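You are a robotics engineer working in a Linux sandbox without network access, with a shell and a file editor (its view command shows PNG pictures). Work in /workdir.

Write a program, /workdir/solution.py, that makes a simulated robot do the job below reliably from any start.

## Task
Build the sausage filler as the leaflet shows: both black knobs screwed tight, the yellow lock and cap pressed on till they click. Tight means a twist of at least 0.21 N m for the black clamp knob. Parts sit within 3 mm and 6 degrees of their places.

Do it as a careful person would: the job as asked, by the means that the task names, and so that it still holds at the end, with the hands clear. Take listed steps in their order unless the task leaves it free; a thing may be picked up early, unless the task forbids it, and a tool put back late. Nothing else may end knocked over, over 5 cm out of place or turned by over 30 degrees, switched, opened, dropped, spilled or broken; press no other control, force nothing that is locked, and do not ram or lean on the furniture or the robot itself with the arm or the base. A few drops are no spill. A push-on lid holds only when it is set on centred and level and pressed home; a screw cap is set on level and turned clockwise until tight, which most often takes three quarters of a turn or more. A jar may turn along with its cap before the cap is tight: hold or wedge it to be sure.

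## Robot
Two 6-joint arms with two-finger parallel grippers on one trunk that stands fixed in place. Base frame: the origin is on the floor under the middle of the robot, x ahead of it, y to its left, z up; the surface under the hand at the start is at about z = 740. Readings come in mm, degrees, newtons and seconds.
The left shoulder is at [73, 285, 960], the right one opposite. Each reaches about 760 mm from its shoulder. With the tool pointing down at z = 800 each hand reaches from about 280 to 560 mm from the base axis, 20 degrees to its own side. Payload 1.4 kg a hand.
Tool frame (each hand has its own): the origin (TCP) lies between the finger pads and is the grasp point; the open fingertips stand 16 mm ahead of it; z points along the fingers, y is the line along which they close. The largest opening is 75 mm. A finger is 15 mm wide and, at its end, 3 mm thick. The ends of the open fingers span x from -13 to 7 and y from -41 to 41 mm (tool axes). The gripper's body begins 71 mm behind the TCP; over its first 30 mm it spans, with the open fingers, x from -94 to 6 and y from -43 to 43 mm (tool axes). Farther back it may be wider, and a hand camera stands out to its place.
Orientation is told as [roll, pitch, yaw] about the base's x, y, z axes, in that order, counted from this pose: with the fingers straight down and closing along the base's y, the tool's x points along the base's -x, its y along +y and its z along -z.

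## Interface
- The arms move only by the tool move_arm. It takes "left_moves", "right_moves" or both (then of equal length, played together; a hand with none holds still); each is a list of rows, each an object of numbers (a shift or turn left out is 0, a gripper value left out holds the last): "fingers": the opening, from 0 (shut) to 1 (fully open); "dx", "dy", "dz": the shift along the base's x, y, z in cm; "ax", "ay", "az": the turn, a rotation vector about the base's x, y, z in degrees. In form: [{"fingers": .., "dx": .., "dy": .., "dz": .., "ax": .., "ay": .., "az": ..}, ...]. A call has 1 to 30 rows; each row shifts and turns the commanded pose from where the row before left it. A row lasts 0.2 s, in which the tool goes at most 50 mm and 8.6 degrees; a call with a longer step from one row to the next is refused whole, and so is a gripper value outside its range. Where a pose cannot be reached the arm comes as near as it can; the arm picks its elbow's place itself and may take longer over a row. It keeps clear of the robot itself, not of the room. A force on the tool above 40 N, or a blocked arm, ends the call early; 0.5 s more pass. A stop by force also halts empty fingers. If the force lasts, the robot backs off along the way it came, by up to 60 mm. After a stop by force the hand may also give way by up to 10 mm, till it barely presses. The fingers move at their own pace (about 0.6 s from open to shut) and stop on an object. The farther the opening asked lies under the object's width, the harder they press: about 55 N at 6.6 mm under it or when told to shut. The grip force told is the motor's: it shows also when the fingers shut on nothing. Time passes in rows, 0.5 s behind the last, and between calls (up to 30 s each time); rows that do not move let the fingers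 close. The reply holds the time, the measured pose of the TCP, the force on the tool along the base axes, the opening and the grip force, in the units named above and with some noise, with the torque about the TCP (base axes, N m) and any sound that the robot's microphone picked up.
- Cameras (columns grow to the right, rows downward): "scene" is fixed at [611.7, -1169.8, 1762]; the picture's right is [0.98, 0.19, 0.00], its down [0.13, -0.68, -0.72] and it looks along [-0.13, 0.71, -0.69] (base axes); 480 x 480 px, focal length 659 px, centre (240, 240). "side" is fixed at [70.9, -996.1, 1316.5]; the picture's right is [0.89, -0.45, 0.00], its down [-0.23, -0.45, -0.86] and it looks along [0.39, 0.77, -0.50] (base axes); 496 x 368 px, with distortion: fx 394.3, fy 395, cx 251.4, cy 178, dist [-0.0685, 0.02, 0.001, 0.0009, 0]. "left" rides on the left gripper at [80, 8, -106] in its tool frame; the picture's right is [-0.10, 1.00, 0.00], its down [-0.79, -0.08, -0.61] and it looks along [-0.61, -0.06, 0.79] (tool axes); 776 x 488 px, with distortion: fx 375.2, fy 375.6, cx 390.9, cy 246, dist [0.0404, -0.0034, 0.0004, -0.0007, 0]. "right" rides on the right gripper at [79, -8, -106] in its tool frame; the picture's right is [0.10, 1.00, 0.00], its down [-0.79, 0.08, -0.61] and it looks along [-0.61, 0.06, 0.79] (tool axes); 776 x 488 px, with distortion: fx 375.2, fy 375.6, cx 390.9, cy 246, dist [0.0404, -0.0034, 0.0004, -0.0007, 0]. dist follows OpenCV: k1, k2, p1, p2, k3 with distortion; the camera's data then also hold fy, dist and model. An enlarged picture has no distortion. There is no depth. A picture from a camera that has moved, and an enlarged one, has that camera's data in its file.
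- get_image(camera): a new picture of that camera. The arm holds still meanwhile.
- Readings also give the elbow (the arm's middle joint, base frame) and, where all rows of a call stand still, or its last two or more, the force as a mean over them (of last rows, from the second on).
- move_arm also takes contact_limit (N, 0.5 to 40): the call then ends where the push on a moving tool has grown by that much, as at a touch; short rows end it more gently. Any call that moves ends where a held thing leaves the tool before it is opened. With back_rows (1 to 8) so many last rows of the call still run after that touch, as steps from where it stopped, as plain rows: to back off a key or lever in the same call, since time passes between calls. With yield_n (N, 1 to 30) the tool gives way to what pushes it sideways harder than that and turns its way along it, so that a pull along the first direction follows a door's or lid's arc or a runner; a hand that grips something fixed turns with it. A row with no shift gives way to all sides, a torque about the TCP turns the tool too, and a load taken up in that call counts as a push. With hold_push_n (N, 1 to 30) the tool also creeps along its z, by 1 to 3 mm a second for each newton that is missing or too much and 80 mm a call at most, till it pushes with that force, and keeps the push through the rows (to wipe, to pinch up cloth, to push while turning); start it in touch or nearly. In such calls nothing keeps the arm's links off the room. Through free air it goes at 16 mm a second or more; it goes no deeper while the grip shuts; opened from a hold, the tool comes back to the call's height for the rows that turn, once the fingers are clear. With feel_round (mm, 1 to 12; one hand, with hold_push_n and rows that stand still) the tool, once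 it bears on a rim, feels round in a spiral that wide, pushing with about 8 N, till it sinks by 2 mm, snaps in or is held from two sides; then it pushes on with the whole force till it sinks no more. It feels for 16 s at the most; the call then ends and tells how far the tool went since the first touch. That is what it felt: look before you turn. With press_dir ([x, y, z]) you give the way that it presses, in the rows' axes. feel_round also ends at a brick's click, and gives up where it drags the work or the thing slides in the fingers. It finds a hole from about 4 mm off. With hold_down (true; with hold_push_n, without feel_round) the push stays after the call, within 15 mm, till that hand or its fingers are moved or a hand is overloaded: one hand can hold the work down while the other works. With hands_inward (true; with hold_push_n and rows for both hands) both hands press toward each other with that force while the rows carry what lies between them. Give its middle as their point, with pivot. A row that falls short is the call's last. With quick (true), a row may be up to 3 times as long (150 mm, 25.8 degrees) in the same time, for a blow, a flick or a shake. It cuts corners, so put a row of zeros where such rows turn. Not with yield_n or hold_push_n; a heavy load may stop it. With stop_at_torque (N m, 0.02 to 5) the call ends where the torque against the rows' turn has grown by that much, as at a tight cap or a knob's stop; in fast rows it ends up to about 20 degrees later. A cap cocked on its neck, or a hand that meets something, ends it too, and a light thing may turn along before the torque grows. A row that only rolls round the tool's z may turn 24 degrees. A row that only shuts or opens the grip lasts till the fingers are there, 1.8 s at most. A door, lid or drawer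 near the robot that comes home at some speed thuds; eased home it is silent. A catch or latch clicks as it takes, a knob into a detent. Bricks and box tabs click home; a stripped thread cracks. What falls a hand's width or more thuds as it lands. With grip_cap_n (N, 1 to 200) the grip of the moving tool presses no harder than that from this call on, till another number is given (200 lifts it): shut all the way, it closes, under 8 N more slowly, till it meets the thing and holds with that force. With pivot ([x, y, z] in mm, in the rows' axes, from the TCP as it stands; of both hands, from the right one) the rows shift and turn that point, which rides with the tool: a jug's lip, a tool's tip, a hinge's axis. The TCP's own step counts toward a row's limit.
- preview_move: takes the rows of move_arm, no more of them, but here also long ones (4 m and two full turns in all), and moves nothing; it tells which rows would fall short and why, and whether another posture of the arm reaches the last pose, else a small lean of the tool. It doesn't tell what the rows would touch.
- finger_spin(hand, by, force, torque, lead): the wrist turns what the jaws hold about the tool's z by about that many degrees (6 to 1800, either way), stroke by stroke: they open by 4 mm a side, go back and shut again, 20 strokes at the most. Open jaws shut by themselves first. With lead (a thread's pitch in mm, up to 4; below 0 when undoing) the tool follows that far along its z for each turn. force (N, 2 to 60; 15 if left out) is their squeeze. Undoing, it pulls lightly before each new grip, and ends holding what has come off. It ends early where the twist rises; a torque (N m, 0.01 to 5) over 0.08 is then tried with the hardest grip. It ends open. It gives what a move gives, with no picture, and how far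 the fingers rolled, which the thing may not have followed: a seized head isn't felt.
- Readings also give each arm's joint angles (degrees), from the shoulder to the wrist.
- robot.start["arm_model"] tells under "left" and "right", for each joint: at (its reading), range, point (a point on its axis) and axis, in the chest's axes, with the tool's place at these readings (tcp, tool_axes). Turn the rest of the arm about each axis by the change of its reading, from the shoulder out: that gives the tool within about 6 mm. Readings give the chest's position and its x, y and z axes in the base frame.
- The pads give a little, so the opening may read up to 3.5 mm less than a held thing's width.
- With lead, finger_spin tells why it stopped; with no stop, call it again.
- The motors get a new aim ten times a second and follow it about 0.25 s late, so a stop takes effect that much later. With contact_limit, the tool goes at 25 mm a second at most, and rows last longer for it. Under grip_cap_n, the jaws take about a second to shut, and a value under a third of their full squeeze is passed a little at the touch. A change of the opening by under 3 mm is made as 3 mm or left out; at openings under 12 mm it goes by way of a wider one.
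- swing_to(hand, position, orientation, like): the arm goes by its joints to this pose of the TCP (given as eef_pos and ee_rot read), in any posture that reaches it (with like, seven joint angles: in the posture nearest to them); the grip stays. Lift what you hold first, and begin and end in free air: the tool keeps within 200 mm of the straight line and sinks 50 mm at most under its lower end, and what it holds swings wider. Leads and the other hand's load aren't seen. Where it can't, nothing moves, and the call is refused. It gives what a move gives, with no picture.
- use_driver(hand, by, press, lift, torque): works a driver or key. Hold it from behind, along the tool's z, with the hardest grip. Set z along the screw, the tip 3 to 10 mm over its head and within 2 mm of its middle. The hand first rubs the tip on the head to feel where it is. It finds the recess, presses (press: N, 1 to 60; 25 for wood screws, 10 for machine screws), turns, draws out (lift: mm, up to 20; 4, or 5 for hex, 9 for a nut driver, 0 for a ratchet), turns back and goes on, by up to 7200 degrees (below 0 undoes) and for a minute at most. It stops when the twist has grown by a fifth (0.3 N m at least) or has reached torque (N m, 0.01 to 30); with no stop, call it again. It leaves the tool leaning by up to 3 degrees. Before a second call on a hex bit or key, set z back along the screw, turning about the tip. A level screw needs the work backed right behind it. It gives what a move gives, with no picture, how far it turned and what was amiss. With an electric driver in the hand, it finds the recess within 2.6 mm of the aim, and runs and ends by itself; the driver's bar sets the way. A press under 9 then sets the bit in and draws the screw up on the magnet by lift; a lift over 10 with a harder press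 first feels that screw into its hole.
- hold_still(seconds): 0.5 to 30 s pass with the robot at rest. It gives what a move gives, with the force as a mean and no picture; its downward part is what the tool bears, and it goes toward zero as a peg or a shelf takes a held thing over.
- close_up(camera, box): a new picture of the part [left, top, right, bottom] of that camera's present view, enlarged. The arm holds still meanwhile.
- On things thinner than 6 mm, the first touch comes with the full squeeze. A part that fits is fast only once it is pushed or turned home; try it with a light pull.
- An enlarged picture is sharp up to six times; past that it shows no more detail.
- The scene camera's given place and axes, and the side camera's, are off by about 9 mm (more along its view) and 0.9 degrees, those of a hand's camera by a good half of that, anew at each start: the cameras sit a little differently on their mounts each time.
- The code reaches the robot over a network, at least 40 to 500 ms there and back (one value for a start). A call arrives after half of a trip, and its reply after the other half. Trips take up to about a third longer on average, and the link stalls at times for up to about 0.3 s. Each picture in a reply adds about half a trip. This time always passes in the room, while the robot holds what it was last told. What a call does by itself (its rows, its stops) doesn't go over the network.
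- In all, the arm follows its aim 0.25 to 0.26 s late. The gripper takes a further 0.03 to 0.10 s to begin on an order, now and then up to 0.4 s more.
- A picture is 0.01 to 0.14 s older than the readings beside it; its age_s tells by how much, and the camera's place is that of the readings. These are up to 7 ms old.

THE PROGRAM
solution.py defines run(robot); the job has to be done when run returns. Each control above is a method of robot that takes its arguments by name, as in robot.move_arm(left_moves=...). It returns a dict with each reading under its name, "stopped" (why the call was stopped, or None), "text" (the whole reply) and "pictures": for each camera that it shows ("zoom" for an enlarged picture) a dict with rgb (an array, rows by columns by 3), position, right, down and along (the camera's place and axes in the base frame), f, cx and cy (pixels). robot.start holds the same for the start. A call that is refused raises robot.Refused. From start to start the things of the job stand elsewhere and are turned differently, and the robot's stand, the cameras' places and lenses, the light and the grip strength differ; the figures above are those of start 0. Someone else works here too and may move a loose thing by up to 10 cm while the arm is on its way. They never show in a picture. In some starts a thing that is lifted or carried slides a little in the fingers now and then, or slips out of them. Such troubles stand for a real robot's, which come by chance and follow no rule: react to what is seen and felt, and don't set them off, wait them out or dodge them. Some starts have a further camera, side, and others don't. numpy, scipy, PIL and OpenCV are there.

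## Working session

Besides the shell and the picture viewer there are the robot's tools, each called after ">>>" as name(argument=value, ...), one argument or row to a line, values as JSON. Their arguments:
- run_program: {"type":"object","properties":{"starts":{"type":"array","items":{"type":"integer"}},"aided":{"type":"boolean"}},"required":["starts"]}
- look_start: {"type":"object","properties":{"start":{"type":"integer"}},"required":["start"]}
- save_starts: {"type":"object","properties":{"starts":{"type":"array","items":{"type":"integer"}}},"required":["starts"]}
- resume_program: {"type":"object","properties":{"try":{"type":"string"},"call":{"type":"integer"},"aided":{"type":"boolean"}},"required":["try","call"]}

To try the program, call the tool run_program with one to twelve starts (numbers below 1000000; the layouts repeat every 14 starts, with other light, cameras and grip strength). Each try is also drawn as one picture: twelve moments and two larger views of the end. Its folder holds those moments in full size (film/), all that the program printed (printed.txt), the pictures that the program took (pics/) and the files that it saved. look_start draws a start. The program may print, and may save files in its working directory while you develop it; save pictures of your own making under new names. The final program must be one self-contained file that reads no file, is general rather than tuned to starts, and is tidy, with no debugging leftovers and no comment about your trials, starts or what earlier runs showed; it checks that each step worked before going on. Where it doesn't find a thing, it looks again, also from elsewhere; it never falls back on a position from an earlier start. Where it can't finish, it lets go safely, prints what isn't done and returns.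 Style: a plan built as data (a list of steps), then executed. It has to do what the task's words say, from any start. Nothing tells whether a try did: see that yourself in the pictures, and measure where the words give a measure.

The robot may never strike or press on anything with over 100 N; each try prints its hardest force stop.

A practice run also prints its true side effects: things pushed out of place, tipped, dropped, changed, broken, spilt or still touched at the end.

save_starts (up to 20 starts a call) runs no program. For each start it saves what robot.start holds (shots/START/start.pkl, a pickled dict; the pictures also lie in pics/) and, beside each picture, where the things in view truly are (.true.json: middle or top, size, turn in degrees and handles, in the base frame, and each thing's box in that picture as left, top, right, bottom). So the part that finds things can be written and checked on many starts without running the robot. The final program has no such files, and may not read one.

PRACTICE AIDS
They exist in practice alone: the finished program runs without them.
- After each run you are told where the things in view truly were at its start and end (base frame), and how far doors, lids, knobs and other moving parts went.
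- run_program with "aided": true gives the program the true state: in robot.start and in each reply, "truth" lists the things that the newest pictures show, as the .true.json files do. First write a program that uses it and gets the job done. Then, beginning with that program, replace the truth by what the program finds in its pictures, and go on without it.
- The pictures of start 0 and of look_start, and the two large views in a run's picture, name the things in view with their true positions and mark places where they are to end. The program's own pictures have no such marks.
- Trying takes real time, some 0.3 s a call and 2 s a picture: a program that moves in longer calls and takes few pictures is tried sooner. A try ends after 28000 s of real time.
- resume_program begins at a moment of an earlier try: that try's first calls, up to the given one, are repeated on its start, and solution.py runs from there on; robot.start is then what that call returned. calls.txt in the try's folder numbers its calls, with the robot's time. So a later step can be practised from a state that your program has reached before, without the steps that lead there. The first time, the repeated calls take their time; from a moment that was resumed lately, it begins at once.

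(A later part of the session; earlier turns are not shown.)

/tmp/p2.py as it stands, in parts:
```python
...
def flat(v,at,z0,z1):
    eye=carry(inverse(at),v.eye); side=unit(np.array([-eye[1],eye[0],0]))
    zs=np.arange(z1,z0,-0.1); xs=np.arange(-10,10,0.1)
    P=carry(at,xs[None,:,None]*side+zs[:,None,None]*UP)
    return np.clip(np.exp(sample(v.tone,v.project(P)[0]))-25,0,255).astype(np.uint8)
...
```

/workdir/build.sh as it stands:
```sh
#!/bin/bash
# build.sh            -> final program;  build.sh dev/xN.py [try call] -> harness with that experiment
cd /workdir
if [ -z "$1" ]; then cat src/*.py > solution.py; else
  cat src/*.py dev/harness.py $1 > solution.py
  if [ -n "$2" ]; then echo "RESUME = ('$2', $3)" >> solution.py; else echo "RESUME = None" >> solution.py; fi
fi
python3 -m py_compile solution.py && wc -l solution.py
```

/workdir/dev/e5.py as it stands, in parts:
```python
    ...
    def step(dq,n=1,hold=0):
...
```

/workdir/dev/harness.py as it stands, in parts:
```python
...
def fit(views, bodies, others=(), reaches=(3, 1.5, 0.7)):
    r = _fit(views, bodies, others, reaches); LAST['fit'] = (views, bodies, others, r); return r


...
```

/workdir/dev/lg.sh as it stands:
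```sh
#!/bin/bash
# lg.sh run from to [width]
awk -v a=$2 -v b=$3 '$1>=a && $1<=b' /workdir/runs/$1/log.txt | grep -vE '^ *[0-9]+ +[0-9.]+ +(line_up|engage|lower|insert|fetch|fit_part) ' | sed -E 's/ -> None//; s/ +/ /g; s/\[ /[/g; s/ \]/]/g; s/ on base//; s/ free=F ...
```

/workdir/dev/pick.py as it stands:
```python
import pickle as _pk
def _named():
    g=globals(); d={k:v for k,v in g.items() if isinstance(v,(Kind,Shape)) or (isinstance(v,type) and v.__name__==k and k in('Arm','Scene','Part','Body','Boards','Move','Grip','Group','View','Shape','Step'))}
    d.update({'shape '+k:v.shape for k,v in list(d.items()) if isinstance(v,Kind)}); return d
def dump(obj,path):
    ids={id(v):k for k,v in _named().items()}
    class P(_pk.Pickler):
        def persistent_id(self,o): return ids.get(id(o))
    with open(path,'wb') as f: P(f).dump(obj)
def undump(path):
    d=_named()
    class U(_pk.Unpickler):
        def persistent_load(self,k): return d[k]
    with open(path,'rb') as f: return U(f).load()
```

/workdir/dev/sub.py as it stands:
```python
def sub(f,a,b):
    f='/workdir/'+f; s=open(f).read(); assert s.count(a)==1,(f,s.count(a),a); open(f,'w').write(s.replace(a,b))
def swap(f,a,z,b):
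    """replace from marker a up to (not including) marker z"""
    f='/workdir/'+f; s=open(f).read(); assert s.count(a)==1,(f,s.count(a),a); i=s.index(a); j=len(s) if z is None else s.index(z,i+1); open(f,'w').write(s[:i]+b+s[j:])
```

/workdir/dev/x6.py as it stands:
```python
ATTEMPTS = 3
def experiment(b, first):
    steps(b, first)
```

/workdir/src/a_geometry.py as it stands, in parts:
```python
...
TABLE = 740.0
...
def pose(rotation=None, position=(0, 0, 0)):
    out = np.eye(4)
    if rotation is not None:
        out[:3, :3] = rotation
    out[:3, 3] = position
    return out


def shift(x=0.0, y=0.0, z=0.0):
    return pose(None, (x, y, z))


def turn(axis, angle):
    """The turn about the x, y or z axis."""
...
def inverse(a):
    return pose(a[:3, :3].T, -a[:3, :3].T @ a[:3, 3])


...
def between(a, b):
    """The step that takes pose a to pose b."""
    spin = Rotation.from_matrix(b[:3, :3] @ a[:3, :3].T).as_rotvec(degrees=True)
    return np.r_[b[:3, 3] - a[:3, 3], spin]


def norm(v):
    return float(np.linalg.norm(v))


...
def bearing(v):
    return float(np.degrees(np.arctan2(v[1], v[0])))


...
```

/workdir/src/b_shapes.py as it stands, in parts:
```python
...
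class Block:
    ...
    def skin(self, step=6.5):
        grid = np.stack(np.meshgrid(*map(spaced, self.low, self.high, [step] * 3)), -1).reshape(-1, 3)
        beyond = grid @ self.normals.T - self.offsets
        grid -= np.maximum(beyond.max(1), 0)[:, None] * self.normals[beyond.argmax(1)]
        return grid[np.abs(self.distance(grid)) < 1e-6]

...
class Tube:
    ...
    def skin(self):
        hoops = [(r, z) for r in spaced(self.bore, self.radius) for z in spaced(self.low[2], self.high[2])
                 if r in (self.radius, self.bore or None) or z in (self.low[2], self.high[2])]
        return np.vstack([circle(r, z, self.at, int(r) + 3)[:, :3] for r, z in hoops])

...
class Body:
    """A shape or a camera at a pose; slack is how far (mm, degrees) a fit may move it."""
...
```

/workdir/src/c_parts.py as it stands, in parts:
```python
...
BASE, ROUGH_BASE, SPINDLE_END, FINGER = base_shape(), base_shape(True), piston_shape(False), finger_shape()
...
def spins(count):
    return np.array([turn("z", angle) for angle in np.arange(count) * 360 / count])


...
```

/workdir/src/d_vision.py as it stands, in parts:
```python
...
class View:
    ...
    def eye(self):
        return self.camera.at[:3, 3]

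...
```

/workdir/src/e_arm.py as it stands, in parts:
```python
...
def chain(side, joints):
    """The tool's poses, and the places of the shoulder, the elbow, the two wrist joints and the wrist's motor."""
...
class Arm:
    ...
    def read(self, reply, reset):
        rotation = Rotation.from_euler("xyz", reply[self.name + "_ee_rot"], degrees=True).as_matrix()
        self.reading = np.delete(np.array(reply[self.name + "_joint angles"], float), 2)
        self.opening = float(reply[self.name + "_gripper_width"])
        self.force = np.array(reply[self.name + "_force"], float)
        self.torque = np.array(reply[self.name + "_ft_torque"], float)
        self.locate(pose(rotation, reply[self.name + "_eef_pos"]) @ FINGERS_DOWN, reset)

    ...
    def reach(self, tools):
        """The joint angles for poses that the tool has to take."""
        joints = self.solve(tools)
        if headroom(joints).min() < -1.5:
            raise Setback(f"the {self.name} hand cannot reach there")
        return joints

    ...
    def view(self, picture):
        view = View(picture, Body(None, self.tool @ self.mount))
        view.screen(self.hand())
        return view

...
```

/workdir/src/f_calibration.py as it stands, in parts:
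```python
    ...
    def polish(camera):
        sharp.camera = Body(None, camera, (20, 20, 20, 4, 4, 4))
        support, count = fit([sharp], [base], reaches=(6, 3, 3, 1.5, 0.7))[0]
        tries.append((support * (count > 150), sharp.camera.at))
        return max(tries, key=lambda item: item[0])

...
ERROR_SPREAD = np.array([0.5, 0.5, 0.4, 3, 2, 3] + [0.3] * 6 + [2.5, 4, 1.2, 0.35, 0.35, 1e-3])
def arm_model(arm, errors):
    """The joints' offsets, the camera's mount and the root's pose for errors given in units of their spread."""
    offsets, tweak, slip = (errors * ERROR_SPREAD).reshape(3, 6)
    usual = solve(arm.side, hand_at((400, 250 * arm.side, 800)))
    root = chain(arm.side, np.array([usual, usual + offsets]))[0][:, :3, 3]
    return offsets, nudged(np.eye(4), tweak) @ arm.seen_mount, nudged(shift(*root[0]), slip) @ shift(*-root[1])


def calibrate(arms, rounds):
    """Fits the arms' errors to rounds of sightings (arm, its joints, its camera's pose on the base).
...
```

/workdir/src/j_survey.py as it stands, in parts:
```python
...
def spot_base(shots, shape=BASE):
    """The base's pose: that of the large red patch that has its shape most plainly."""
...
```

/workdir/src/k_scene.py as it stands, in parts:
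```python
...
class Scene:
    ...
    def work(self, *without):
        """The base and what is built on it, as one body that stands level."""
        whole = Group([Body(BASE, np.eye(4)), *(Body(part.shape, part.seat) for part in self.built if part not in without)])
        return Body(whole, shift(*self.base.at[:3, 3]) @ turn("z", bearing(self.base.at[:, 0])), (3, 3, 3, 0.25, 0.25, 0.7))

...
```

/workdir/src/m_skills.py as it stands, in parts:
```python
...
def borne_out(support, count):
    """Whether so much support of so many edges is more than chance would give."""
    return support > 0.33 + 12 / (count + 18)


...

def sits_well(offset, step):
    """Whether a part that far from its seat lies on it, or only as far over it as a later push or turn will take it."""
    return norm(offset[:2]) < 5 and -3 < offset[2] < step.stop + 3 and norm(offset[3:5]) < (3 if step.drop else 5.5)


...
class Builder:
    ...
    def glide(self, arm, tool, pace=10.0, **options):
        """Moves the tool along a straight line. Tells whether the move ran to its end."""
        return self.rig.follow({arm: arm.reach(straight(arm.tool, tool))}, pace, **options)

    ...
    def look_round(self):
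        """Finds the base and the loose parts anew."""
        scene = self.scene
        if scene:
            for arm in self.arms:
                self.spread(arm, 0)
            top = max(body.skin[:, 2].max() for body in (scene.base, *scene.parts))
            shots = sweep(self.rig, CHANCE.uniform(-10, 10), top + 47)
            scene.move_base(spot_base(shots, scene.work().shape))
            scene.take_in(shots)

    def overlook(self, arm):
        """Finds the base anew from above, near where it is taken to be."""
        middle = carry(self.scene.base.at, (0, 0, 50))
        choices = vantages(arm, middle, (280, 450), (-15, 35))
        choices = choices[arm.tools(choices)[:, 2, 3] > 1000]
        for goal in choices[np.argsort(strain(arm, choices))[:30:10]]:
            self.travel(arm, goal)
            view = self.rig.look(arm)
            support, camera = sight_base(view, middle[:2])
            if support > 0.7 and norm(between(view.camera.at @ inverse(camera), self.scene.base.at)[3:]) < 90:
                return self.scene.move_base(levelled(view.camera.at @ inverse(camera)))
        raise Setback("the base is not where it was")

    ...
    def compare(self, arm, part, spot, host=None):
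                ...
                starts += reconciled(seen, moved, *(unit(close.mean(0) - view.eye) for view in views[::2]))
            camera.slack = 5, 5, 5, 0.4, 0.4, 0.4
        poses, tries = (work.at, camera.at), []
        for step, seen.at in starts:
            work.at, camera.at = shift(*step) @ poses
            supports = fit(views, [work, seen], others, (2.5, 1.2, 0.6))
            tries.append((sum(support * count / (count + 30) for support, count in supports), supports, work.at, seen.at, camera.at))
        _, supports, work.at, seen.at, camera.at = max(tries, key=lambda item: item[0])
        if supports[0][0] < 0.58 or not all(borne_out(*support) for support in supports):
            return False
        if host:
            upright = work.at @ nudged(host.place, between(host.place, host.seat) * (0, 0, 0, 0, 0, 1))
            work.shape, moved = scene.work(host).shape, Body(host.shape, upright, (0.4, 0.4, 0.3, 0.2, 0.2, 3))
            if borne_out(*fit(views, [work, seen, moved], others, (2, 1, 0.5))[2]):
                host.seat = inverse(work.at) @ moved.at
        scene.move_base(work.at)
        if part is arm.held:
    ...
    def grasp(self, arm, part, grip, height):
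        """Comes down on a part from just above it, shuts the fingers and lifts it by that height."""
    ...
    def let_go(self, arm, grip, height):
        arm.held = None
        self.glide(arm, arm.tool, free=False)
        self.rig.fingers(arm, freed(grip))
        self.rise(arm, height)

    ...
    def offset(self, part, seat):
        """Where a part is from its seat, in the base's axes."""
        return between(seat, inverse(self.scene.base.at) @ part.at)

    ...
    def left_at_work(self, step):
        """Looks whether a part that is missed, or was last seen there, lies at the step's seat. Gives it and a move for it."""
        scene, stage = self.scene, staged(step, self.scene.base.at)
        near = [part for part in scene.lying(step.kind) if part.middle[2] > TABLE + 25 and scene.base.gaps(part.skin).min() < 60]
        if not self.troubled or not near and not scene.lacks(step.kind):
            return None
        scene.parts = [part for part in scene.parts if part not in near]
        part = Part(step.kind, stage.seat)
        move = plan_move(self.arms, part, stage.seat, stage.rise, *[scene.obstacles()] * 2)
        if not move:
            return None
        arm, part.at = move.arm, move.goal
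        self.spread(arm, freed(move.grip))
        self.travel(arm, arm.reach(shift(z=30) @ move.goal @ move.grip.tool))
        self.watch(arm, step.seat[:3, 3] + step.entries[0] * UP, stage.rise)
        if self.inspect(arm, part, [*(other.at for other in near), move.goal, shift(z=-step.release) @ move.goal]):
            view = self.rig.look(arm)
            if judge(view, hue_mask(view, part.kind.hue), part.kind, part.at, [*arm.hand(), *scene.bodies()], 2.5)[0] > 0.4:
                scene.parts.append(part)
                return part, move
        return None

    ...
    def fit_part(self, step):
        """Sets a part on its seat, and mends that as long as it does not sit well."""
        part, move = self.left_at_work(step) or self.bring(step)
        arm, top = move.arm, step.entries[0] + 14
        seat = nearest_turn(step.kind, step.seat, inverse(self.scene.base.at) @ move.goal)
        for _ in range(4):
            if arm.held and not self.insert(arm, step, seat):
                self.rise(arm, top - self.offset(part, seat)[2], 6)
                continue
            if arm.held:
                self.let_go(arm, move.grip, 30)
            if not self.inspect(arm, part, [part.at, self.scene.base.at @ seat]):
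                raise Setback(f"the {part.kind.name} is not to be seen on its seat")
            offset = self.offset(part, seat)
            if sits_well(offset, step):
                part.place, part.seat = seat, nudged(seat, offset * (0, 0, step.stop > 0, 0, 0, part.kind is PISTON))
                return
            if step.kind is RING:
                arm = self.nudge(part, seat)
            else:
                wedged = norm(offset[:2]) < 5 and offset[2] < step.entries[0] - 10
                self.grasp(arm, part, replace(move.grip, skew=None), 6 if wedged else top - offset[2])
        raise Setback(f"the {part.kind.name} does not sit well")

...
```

View /tmp/m.png

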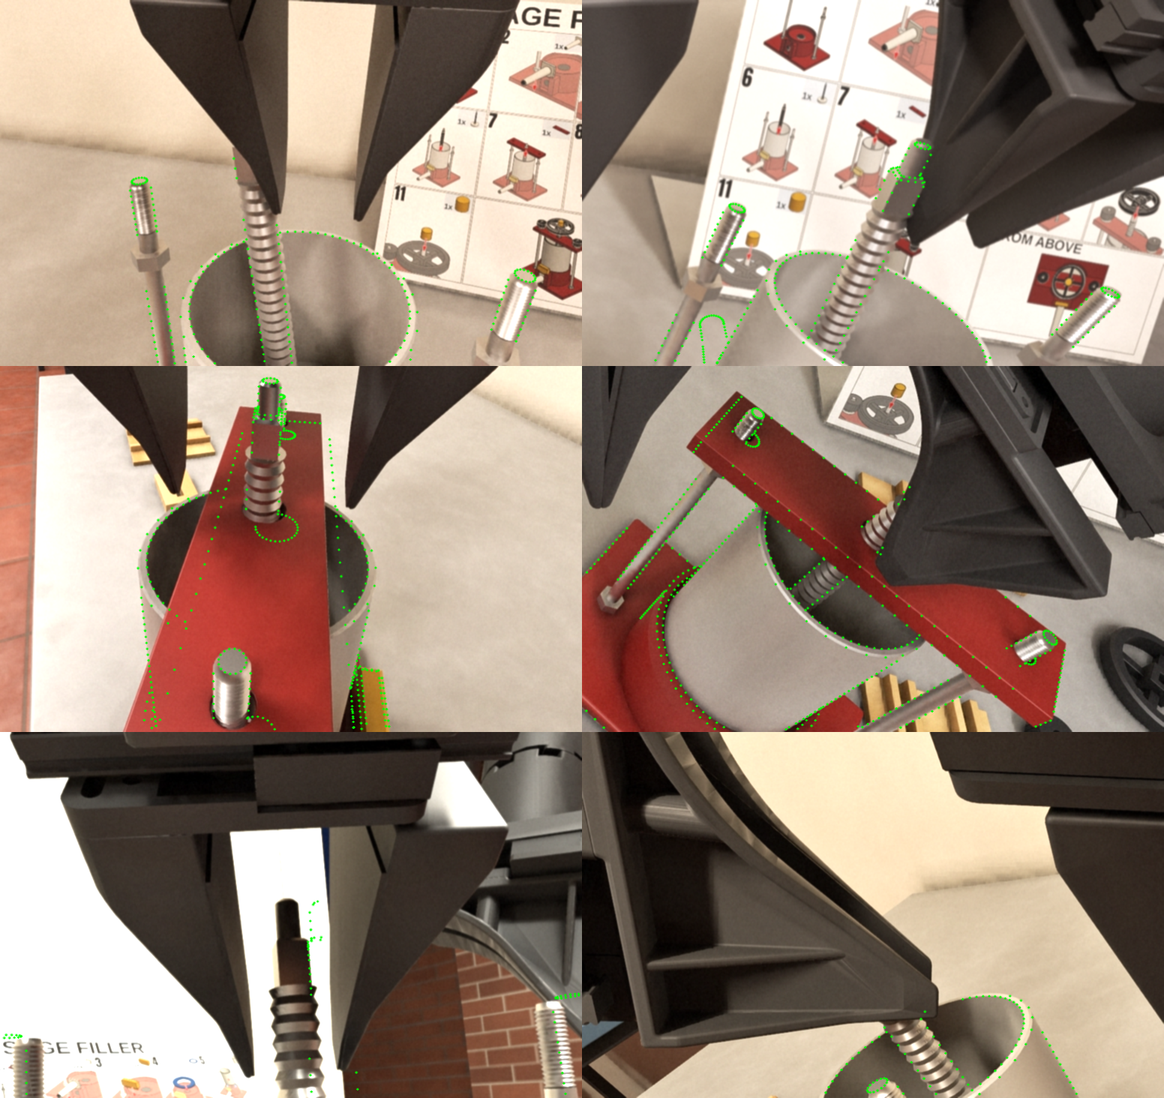

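```bash
cd /workdir && cat src/j_survey.py
```

```text
# ---------------------------------------------------------------- the first look round

SURVEY = ((35, 220, 0, -45), (35, 400, 7, 45), (10, 440, 12, 45), (0, 330, 4, 0), (-10, 440, 12, -45),
          (-35, 400, 7, -45), (-35, 220, 0, 45))
CLEAR_HEIGHT = 972.0


def around(point, size):
    return np.asarray(point) + size * np.array(list(itertools.product((-1, 1), repeat=3)))


def vantages(arm, point, distances, tilts, count=2500, aims=((0, -0.3), (0, -0.3))):
    """Postures from which the hand's camera has the point in view, somewhere between two aims in its picture."""
    turned = (turns(2, CHANCE.uniform(-110, 110, count)) @ turns(1, -CHANCE.uniform(*tilts, count))
              @ FINGERS_DOWN[:3, :3] @ turns(0, CHANCE.uniform(-25, 25, count)))
    rays = np.c_[CHANCE.uniform(*aims, (count, 2)), np.ones(count)]
    rays *= CHANCE.uniform(*distances, (count, 1)) / np.linalg.norm(rays, axis=1, keepdims=True)
    tools = np.tile(np.eye(4), (count, 1, 1))
    tools[:, :3, :3] = turned
    tools[:, :3, 3] = point - (turned @ carry(arm.mount, rays)[..., None])[..., 0]
    joints = arm.solve(tools)
    return joints[(headroom(joints) > 10) & (tools[:, 0, 3] > 240) & (tools[:, 1, 3] * arm.side > -150)]


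def stays_high(arm, goal):
    tools = arm.tools(np.linspace(arm.joints, goal, 9))
    lowest = (tools[:, 2:3, :3] @ hand_skin(arm.opening)[::5].T + tools[:, 2:3, 3:]).min((1, 2))
    return lowest[-1] > CLEAR_HEIGHT and lowest.min() > min(CLEAR_HEIGHT - 15, lowest[0] - 1)


def rest_posture(arm):
    return arm.posture(45 * arm.side, 230, 6, -30 * arm.side, 1030)


def measure_cameras(rig):
    """Finds where each camera sits on its hand, and shuts the fingers out of its way."""
    pictures = {arm: [] for arm in rig.arms}
    for posture in ((0, 230, -3, 0), (10, 300, 2, 0), SURVEY[0]):
        rig.swing({arm: arm.posture(*posture) for arm in rig.arms})
        for arm in rig.arms:
            pictures[arm].append(rig.picture(arm))
    for arm in rig.arms:
        fit_mount(arm, pictures[arm])
        rig.fingers(arm, 0)


def sweep(rig, offset=0.0, height=990.0):
    """Pictures of the whole table, each with its arm and that arm's readings."""
    shots = []
    for swing, radius, tilt, twist in SURVEY:
        rig.swing({arm: arm.posture(swing + offset, radius, tilt + (height - 990) / 4.5, twist, height) for arm in rig.arms})
        pictures = [rig.picture(arm) for arm in rig.arms]
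        shots += [(arm, arm.sensed, picture) for arm, picture in zip(rig.arms, pictures)]
    rig.swing({arm: rest_posture(arm) for arm in rig.arms})
    return shots


def view_of(shot):
    arm, sensed, picture = shot
    then = copy.copy(arm)
    then.sensed, then.opening = sensed, 0.0
    return then.view(picture)


def levelled(at):
    return shift(*at[:2, 3], TABLE) @ turn("z", bearing(at[:, 0]))


def spot_base(shots, shape=BASE):
    """The base's pose: that of the large red patch that has its shape most plainly."""
    patches = []
    for k, shot in enumerate(shots):
        view = view_of(shot)
        _, _, stats, middles = cv2.connectedComponentsWithStats(hue_mask(view, "red").astype(np.uint8))
        for area, ray in zip(stats[1:, cv2.CC_STAT_AREA], view.rays(middles[1:])):
            depth = (TABLE + 35 - view.eye[2]) / min(ray[2], -1e-6)
            if depth < 700 and area * (depth / view.focal[0]) ** 2 > 5000:
                patches.append((area * depth, k, (view.eye + depth * ray)[:2]))
    best = (0.6, None)
    for _, k, spot in sorted(patches, key=lambda patch: -patch[0])[:8]:
        if best[0] < 0.8:
            view = view_of(shots[k])
            support, camera = sight_base(view, spot, shape)
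            if support > best[0]:
                best = (support, levelled(view.camera.at @ inverse(camera)))
    if best[1] is None:
        raise Setback("the base is not to be seen")
    return best[1]


def calibrate_on_base(rig, spot):
    """Looks at the base from many postures to learn the arms' errors. Gives the base's pose."""
    middle, sightings = np.r_[spot, TABLE + 50], []
    for arm in rig.arms:
        choices, used, good = vantages(arm, middle, (280, 600), (-45, 25)), [arm.joints], 0
        for _ in range(8):
            novelty = np.min([np.linalg.norm((choices - q) * (1, 1, 0.5, 1, 1.5, 0.7), axis=1) for q in used], 0)
            goal = next((choices[k] for k in np.argsort(-novelty) if stays_high(arm, choices[k])), None)
            if goal is None or good == 4:
                break
            used.append(goal)
            rig.swing({arm: goal})
            support, camera = sight_base(rig.look(arm, around(middle, 85)), spot)
            if support > 0.74:
                sightings.append((arm, arm.sensed, camera))
                good += 1
        if good < 2:
            raise Setback(f"the {arm.name} hand's camera cannot make out the base")
        rig.swing({arm: arm.posture(0, 280, 8, 0, 1020)})
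        rig.swing({arm: rest_posture(arm)})
    return calibrate(rig.arms, [sightings])[0]
```

```bash
cd /workdir && cat src/f_calibration.py; ./dev/lg.sh 043_start39 398 430 150 | grep -v "sight_held"
```

```text
# ---------------------------------------------------------------- calibration

def fit_mount(arm, pictures):
    """Finds where the camera sits on the hand from pictures of the open fingers. Gives the edges' support."""
    camera = Body(None, arm.mount, (4, 4, 8, 0.6, 0.6, 0.6))
    views = [View(picture, camera) for picture in pictures]
    gap = shift(0, arm.opening / 2)
    fingers = [Body(FINGER, gap), Body(FINGER, OTHER_FINGER @ gap)]
    for view in views:
        view.tone = np.minimum(view.tone, view.grey - 0.25)
    tries = []
    for depth in (-14, -7, 0, 7, 14):
        camera.at = arm.mount @ shift(z=depth)
        tries.append((min(fit(views, fingers, reaches=(9, 5, 2.5, 1)))[0], camera.at))
    support, mount = max(tries, key=lambda item: item[0])
    if support > 0.45:
        arm.mount = arm.seen_mount = mount
    return support


def sight_base(view, guess, shape=BASE):
    """Finds the base in one view whatever the camera's error. Gives the support and the camera's pose on the base."""
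    red = hue_mask(view, "red").astype(np.uint8)
    sharp, flat = copy.copy(view), copy.copy(view)
    flat.tone = cv2.GaussianBlur(np.dstack([cv2.morphologyEx(red, cv2.MORPH_CLOSE, np.ones((3, 3)))] * 3)
                                 .astype(np.float32), (0, 0), 1.5)
    found = scan(flat, ROUGH_BASE, red, [shift(z=TABLE) @ turn("z", yaw) for yaw in range(0, 180, 10)], guess, 80, 5.0)
    base, tries = Body(shape, np.eye(4)), [(0, None)]

    def polish(camera):
        sharp.camera = Body(None, camera, (20, 20, 20, 4, 4, 4))
        support, count = fit([sharp], [base], reaches=(6, 3, 3, 1.5, 0.7))[0]
        tries.append((support * (count > 150), sharp.camera.at))
        return max(tries, key=lambda item: item[0])

    best = tries[0]
    for (_, at), flip in itertools.product(found[:6], (0, 180)):
        if best[0] < 0.8 or flip:
            flat.camera = Body(None, inverse(at @ turn("z", flip)) @ view.camera.at, (20, 20, 20, 4, 4, 4))
            fit([flat], [Body(ROUGH_BASE, base.at)], reaches=(24, 14, 14, 7, 3))
            best = polish(flat.camera.at)
        if best[0] >= 0.8 and flip:
            break
    for _ in range(14):
        if 0 < best[0] < 0.82:
            best = polish(nudged(shift(z=60), CHANCE.normal(0, (2, 2, 4, 1.5, 1.5, 1.5))) @ shift(z=-60) @ best[1])
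    return best


ERROR_SPREAD = np.array([0.5, 0.5, 0.4, 3, 2, 3] + [0.3] * 6 + [2.5, 4, 1.2, 0.35, 0.35, 1e-3])


def arm_model(arm, errors):
    """The joints' offsets, the camera's mount and the root's pose for errors given in units of their spread."""
    offsets, tweak, slip = (errors * ERROR_SPREAD).reshape(3, 6)
    usual = solve(arm.side, hand_at((400, 250 * arm.side, 800)))
    root = chain(arm.side, np.array([usual, usual + offsets]))[0][:, :3, 3]
    return offsets, nudged(np.eye(4), tweak) @ arm.seen_mount, nudged(shift(*root[0]), slip) @ shift(*-root[1])


def calibrate(arms, rounds):
    """Fits the arms' errors to rounds of sightings (arm, its joints, its camera's pose on the base).

    The base stands still within a round. Gives its pose in the last one, and each sighting's miss there.
    """
    count, middle = len(ERROR_SPREAD) * len(arms), np.array([0, 0, 60.0])
    sightings = [sighting for sightings in rounds for sighting in sightings]
    turn_of = np.repeat(np.arange(len(rounds)), [len(sightings) for sightings in rounds])
    joints = np.array([sensed for _, sensed, _ in sightings])
    backwards = np.array([inverse(camera) for _, _, camera in sightings])

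    def bases(x):
        found = np.zeros_like(backwards)
        for arm, errors in zip(arms, x[:count].reshape(len(arms), -1)):
            offsets, mount, root = arm_model(arm, errors)
            own = [sighting[0] is arm for sighting in sightings]
            found[own] = root @ chain(arm.side, joints[own] + offsets)[0] @ mount @ backwards[own]
        return found

    def misses(x):
        places = np.array([turn("z", -yaw) @ shift(-px, -py, -TABLE) for px, py, yaw in x[count:].reshape(-1, 3)])
        seen = places[turn_of] @ bases(x)
        spins = Rotation.from_matrix(seen[:, :3, :3]).as_rotvec(degrees=True)
        return np.c_[(seen[:, :3, :3] @ middle + seen[:, :3, 3] - middle) / 0.55, spins / 0.16]

    x = np.zeros(count)
    for base in bases(x)[np.searchsorted(turn_of, np.arange(len(rounds)))]:
        x = np.r_[x, base[:2, 3], bearing(base[:, 0])]
    for loss in ("soft_l1", "cauchy"):
        x = least_squares(lambda x: np.r_[x[:count], misses(x).ravel()], x, loss=loss, f_scale=3, max_nfev=20).x
    for arm, errors in zip(arms, x[:count].reshape(len(arms), -1)):
        arm.offsets, arm.mount, arm.root = arm_model(arm, errors)
    return shift(*x[-3:-1], TABLE) @ turn("z", x[-1]), np.abs(misses(x)[-len(rounds[-1]):]).max(1)
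 398 862.5 ! move_arm {} stopped in row 9 (right hand): the held thing left the tool; the commanded pose is now the measured one
 398 862.5 !!!! Setback: the red bridge has slipped from the fingers call < <genexpr> < send < follow < follow < rise < grasp < take < park < uncover 
 398 862.5 back_out
 404 876.8 ! swing_to {'hand': 'right', 'position': [212.64140681743328, -456.71933263510925, 1034.2279868534997], 'orientation': [-2.6918313863222734
 404 876.8 drive right [-40 -5.1 97.4 81.7 90.5 -25] -> True q [-40 -5 97 82 90 -25] F [4 -2 3]
 404 876.8 look_round
 426 912.4 =look_round base err [-0.9 -3.2 0 -0 -0 -179.6] at [439 -238.2] yaw 79 lacks ['piston']
 426 912.4 left_at_work fit_part piston
 428 937.6 drive right [9.9 11.8 97.9 45.2 92.4 5] -> True q [10 12 97 46 93 5] F [-6 -2 -1]
 429 943.4 drive left [46.9 37.9 55.7 70.3 92.6 50.5] -> True q [47 38 56 71 92 50] F [-4 5 -2]
 429 943.4 watch right [0 0 169.1] 124 left
```

```bash
cd /workdir && export OMP_NUM_THREADS=1 OPENBLAS_NUM_THREADS=1; grep -n "calibrate\|sight_base\|spot_base" dev/harness.py dev/mk*.py dev/x6.py 2>/dev/null | cut -c1-200; python3 - <<'EOF'
exec(open('/workdir/dev/sub.py').read())
S = 'src/m_skills.py'; F = 'src/f_calibration.py'; J = 'src/j_survey.py'
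sub(F, '''def sight_base(view, guess, shape=BASE):
    """Finds the base in one view whatever the camera's error. Gives the support and the camera's pose on the base."""''',
'''def sight_base(view, guess, work=None):
    """Finds the base in one view whatever the camera's error. Gives the support and the camera's pose on the base.

    The work, where it is known, tells what is built on the base and which way round it stands.
    """''')
sub(F, "base, tries = Body(shape, np.eye(4)), [(0, None)]", "base, tries = Body(work.shape if work else BASE, np.eye(4)), [(0, None)]")
swap(F, "    for (_, at), flip in itertools.product(found[:6]", "    for _ in range(14):", '''    for _, at in itertools.takewhile(lambda _: best[0] < 0.8, found[:6]):
        for start in at @ spins(2):
            if not work or start[:, 0] @ work.at[:, 0] > 0:
                flat.camera = Body(None, inverse(start) @ view.camera.at, (20, 20, 20, 4, 4, 4))
                fit([flat], [Body(ROUGH_BASE, base.at)], reaches=(24, 14, 14, 7, 3))
                best = polish(flat.camera.at)
''')
swap(F, "def calibrate(arms, rounds):", None, '''def calibrate(arms, sightings):
    """Fits the arms' errors to sightings (arm, its joints, its camera's pose on the base). Gives the base's pose."""
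    middle = np.array([0, 0, 60.0])
    joints = np.array([sensed for _, sensed, _ in sightings])
    backwards = np.array([inverse(camera) for _, _, camera in sightings])

    def bases(errors):
        found = np.zeros_like(backwards)
        for arm, some in zip(arms, errors.reshape(len(arms), -1)):
            offsets, mount, root = arm_model(arm, some)
            own = [sighting[0] is arm for sighting in sightings]
            found[own] = root @ chain(arm.side, joints[own] + offsets)[0] @ mount @ backwards[own]
        return found

    def misses(x):
        seen = inverse(shift(*x[:2], TABLE) @ turn("z", x[2])) @ bases(x[3:])
        twists = Rotation.from_matrix(seen[:, :3, :3]).as_rotvec(degrees=True)
        return np.r_[x[3:], ((seen[:, :3, :3] @ middle + seen[:, :3, 3] - middle) / 0.55).ravel(), (twists / 0.16).ravel()]

    errors = np.zeros(len(ERROR_SPREAD) * len(arms))
    x = min((np.r_[base[:2, 3], bearing(base[:, 0]), errors] for base in bases(errors)), key=lambda x: np.abs(misses(x)).sum())
    for loss in ("soft_l1", "cauchy"):
        x = least_squares(misses, x, loss=loss, f_scale=3, max_nfev=20).x
    for arm, some in zip(arms, x[3:].reshape(len(arms), -1)):
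        arm.offsets, arm.mount, arm.root = arm_model(arm, some)
    return shift(*x[:2], TABLE) @ turn("z", x[2])
''')
sub(J, "return calibrate(rig.arms, [sightings])[0]", "return calibrate(rig.arms, sightings)")
sub(J, "def spot_base(shots, shape=BASE):", "def spot_base(shots, work=None):")
sub(J, "sight_base(view, spot, shape)", "sight_base(view, spot, work)")
sub(S, "spot_base(shots, scene.work().shape)", "spot_base(shots, scene.work() if scene.built else None)")
sub(S, """            support, camera = sight_base(view, middle[:2])
            if support > 0.7 and norm(between(view.camera.at @ inverse(camera), self.scene.base.at)[3:]) < 90:
""", """            support, camera = sight_base(view, middle[:2], self.scene.work())
            if support > 0.7:
""")
# headway
sub(S, '''def sits_well(''', '''def headway(part, grip):
    """How far a hand has to rise from a part to be clear of it."""
    return max(30, part.skin[:, 2].max() + 15 - (part.at @ grip.tool)[2, 3])


def sits_well(''')
sub(S, "self.let_go(arm, move.grip, 30)", "self.let_go(arm, move.grip, headway(part, move.grip))")
sub(S, "arm.reach(shift(z=30) @ move.goal @ move.grip.tool)", "arm.reach(shift(z=headway(part, move.grip)) @ move.goal @ move.grip.tool)")
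sub(S, """                wedged = norm(offset[:2]) < 5 and offset[2] < step.entries[0] - 10
                self.grasp(arm, part, replace(move.grip, skew=None), 6 if wedged else top - offset[2])""",
"""                wedged = norm(offset[:2]) < 8 and offset[2] < step.entries[0] - 10
                axis = (part.at @ inverse(self.scene.base.at @ seat))[:3, 2]
                self.glide(arm, shift(*headway(part, move.grip) * axis) @ part.at @ move.grip.tool, 6)
                self.grasp(arm, part, replace(move.grip, skew=None), 6 if wedged else top - offset[2])""")
EOF
grep -n "def borne_out" -A3 src/m_skills.py
```

```text
52:def borne_out(support, count):
53-    """Whether so much support of so many edges is more than chance would give."""
54-    return support > 0.33 + 12 / (count + 18)
55-
```

```bash
cd /workdir && export OMP_NUM_THREADS=1 OPENBLAS_NUM_THREADS=1; python3 - <<'EOF'
exec(open('/workdir/dev/sub.py').read())
S = 'src/m_skills.py'
sub(S, "if supports[0][0] < 0.58 or not all(borne_out(*support) for support in supports):", "if supports[0][0] < 0.58 or supports[1][0] < 0.42 or not all(borne_out(*support) for support in supports):")
EOF
cat dev/mk.sh; time timeout 570 ./dev/mk.sh -q 0 1 2 3 4 5 6 7 8 9 10 11 12 13 2>&1 | cut -c1-260
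```

```text
#!/bin/bash
# mk.sh [-q] args...: mock on two cores
cd /workdir; export OMP_NUM_THREADS=1 OPENBLAS_NUM_THREADS=1; F=""; if [ "$1" = -q ]; then F=-q; shift; fi
printf '%s\n' "$@" | xargs -P 2 -I{} python3 dev/mock.py $F {} 2>&1 | sort -n -s
0 OK cpu 44 sim 758: @(383,-65|-29), 2 parks
1 OK cpu 47 sim 852: @(572,24|135), @(399,78|80), 3 parks
2 OK cpu 41 sim 776: 2 parks
3 OK cpu 46 sim 800: @(443,-164|-82), @(431,-162|-86), 2 parks
4 OK cpu 50 sim 907: @(454,49|-19), @(416,87|-5), 5 parks
5 OK cpu 48 sim 881: @(559,360|-104), @(436,237|-42), 4 parks
6 OK cpu 44 sim 829: @(392,-61|40), 4 parks
7 OK cpu 51 sim 857: @(436,-186|-176), @(427,-116|155), @(430,-133|147), 2 parks
8 OK cpu 44 sim 819: @(377,-73|55), 3 parks
9 OK cpu 40 sim 901: @(633,-77|-65), @(411,-106|-3), 6 parks
10 OK cpu 43 sim 883: @(377,25|35), 4 parks
11 OK cpu 42 sim 831: @(447,-247|-97), 3 parks
12 OK cpu 43 sim 903: @(412,-186|-38), 6 parks
13 OK cpu 39 sim 781: @(426,-56|43), 3 parks
real	5m23.302s
user	10m21.198s
sys	0m11.212s
```

```bash
cd /workdir && rm -rf /tmp/src_bak7 && cp -r src /tmp/src_bak7 && ./build.sh dev/x6.py && python3 -c "
import ast;ast.parse(open('solution.py').read())" && cat dev/x6.py && df -h /workdir | tail -1; grep -n "def \|wrap(" dev/harness.py | head -60
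```

```text
3110 solution.py
ATTEMPTS = 3
def experiment(b, first):
    steps(b, first)
/dev/vda        252G  6.2G   75G   8% /
13:def log(*a):
19:    def __init__(self, robot, n):
23:    def watch(self):
31:    def __getattr__(self, name):
34:        def g(**kw):
46:def true_of(name, near=None):
51:def true_base():
56:def tell(self, part):
66:def rel(self, part):
70:    return 'true %s relerr %s base %s tilt %.1f/%s yaw %.1f/%.0f' % (u, e - u, between(b, self.scene.base.at)[[0, 1, 2, 5]], lean(part.at), t.get('tilt'), bearing((inverse(self.scene.base.at) @ part.at)[:, 0]), wrap(t['yaw'] - bearing(b[:, 0])))
73:def snap(tag, view, bodies, others=()):
77:def drawn_on(view, bodies, others):
87:def brief(x):
97:def trace(name, after=None, quiet=False):
101:    def g(self, *a, **k):
118:def fit(views, bodies, others=(), reaches=(3, 1.5, 0.7)):
125:def refit(views, body, others, *a, **k):
129:def shown(tag):
133:def state(arm): return 'q %s F %s' % (arm.joints.round(), arm.force.round())
134:def moved(self, arm, tool, *_): return 'miss %s F %s' % (between(arm.tool, tool), arm.force.round())
137:def base_err(self):
146:def learn(self):
155:def aims(self, path, force=(0, 0, 0)):
164:def checkpoint(b, k):
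169:def run(robot):
187:def steps(b, first, last=99):
199:def print(*a, **k):
```

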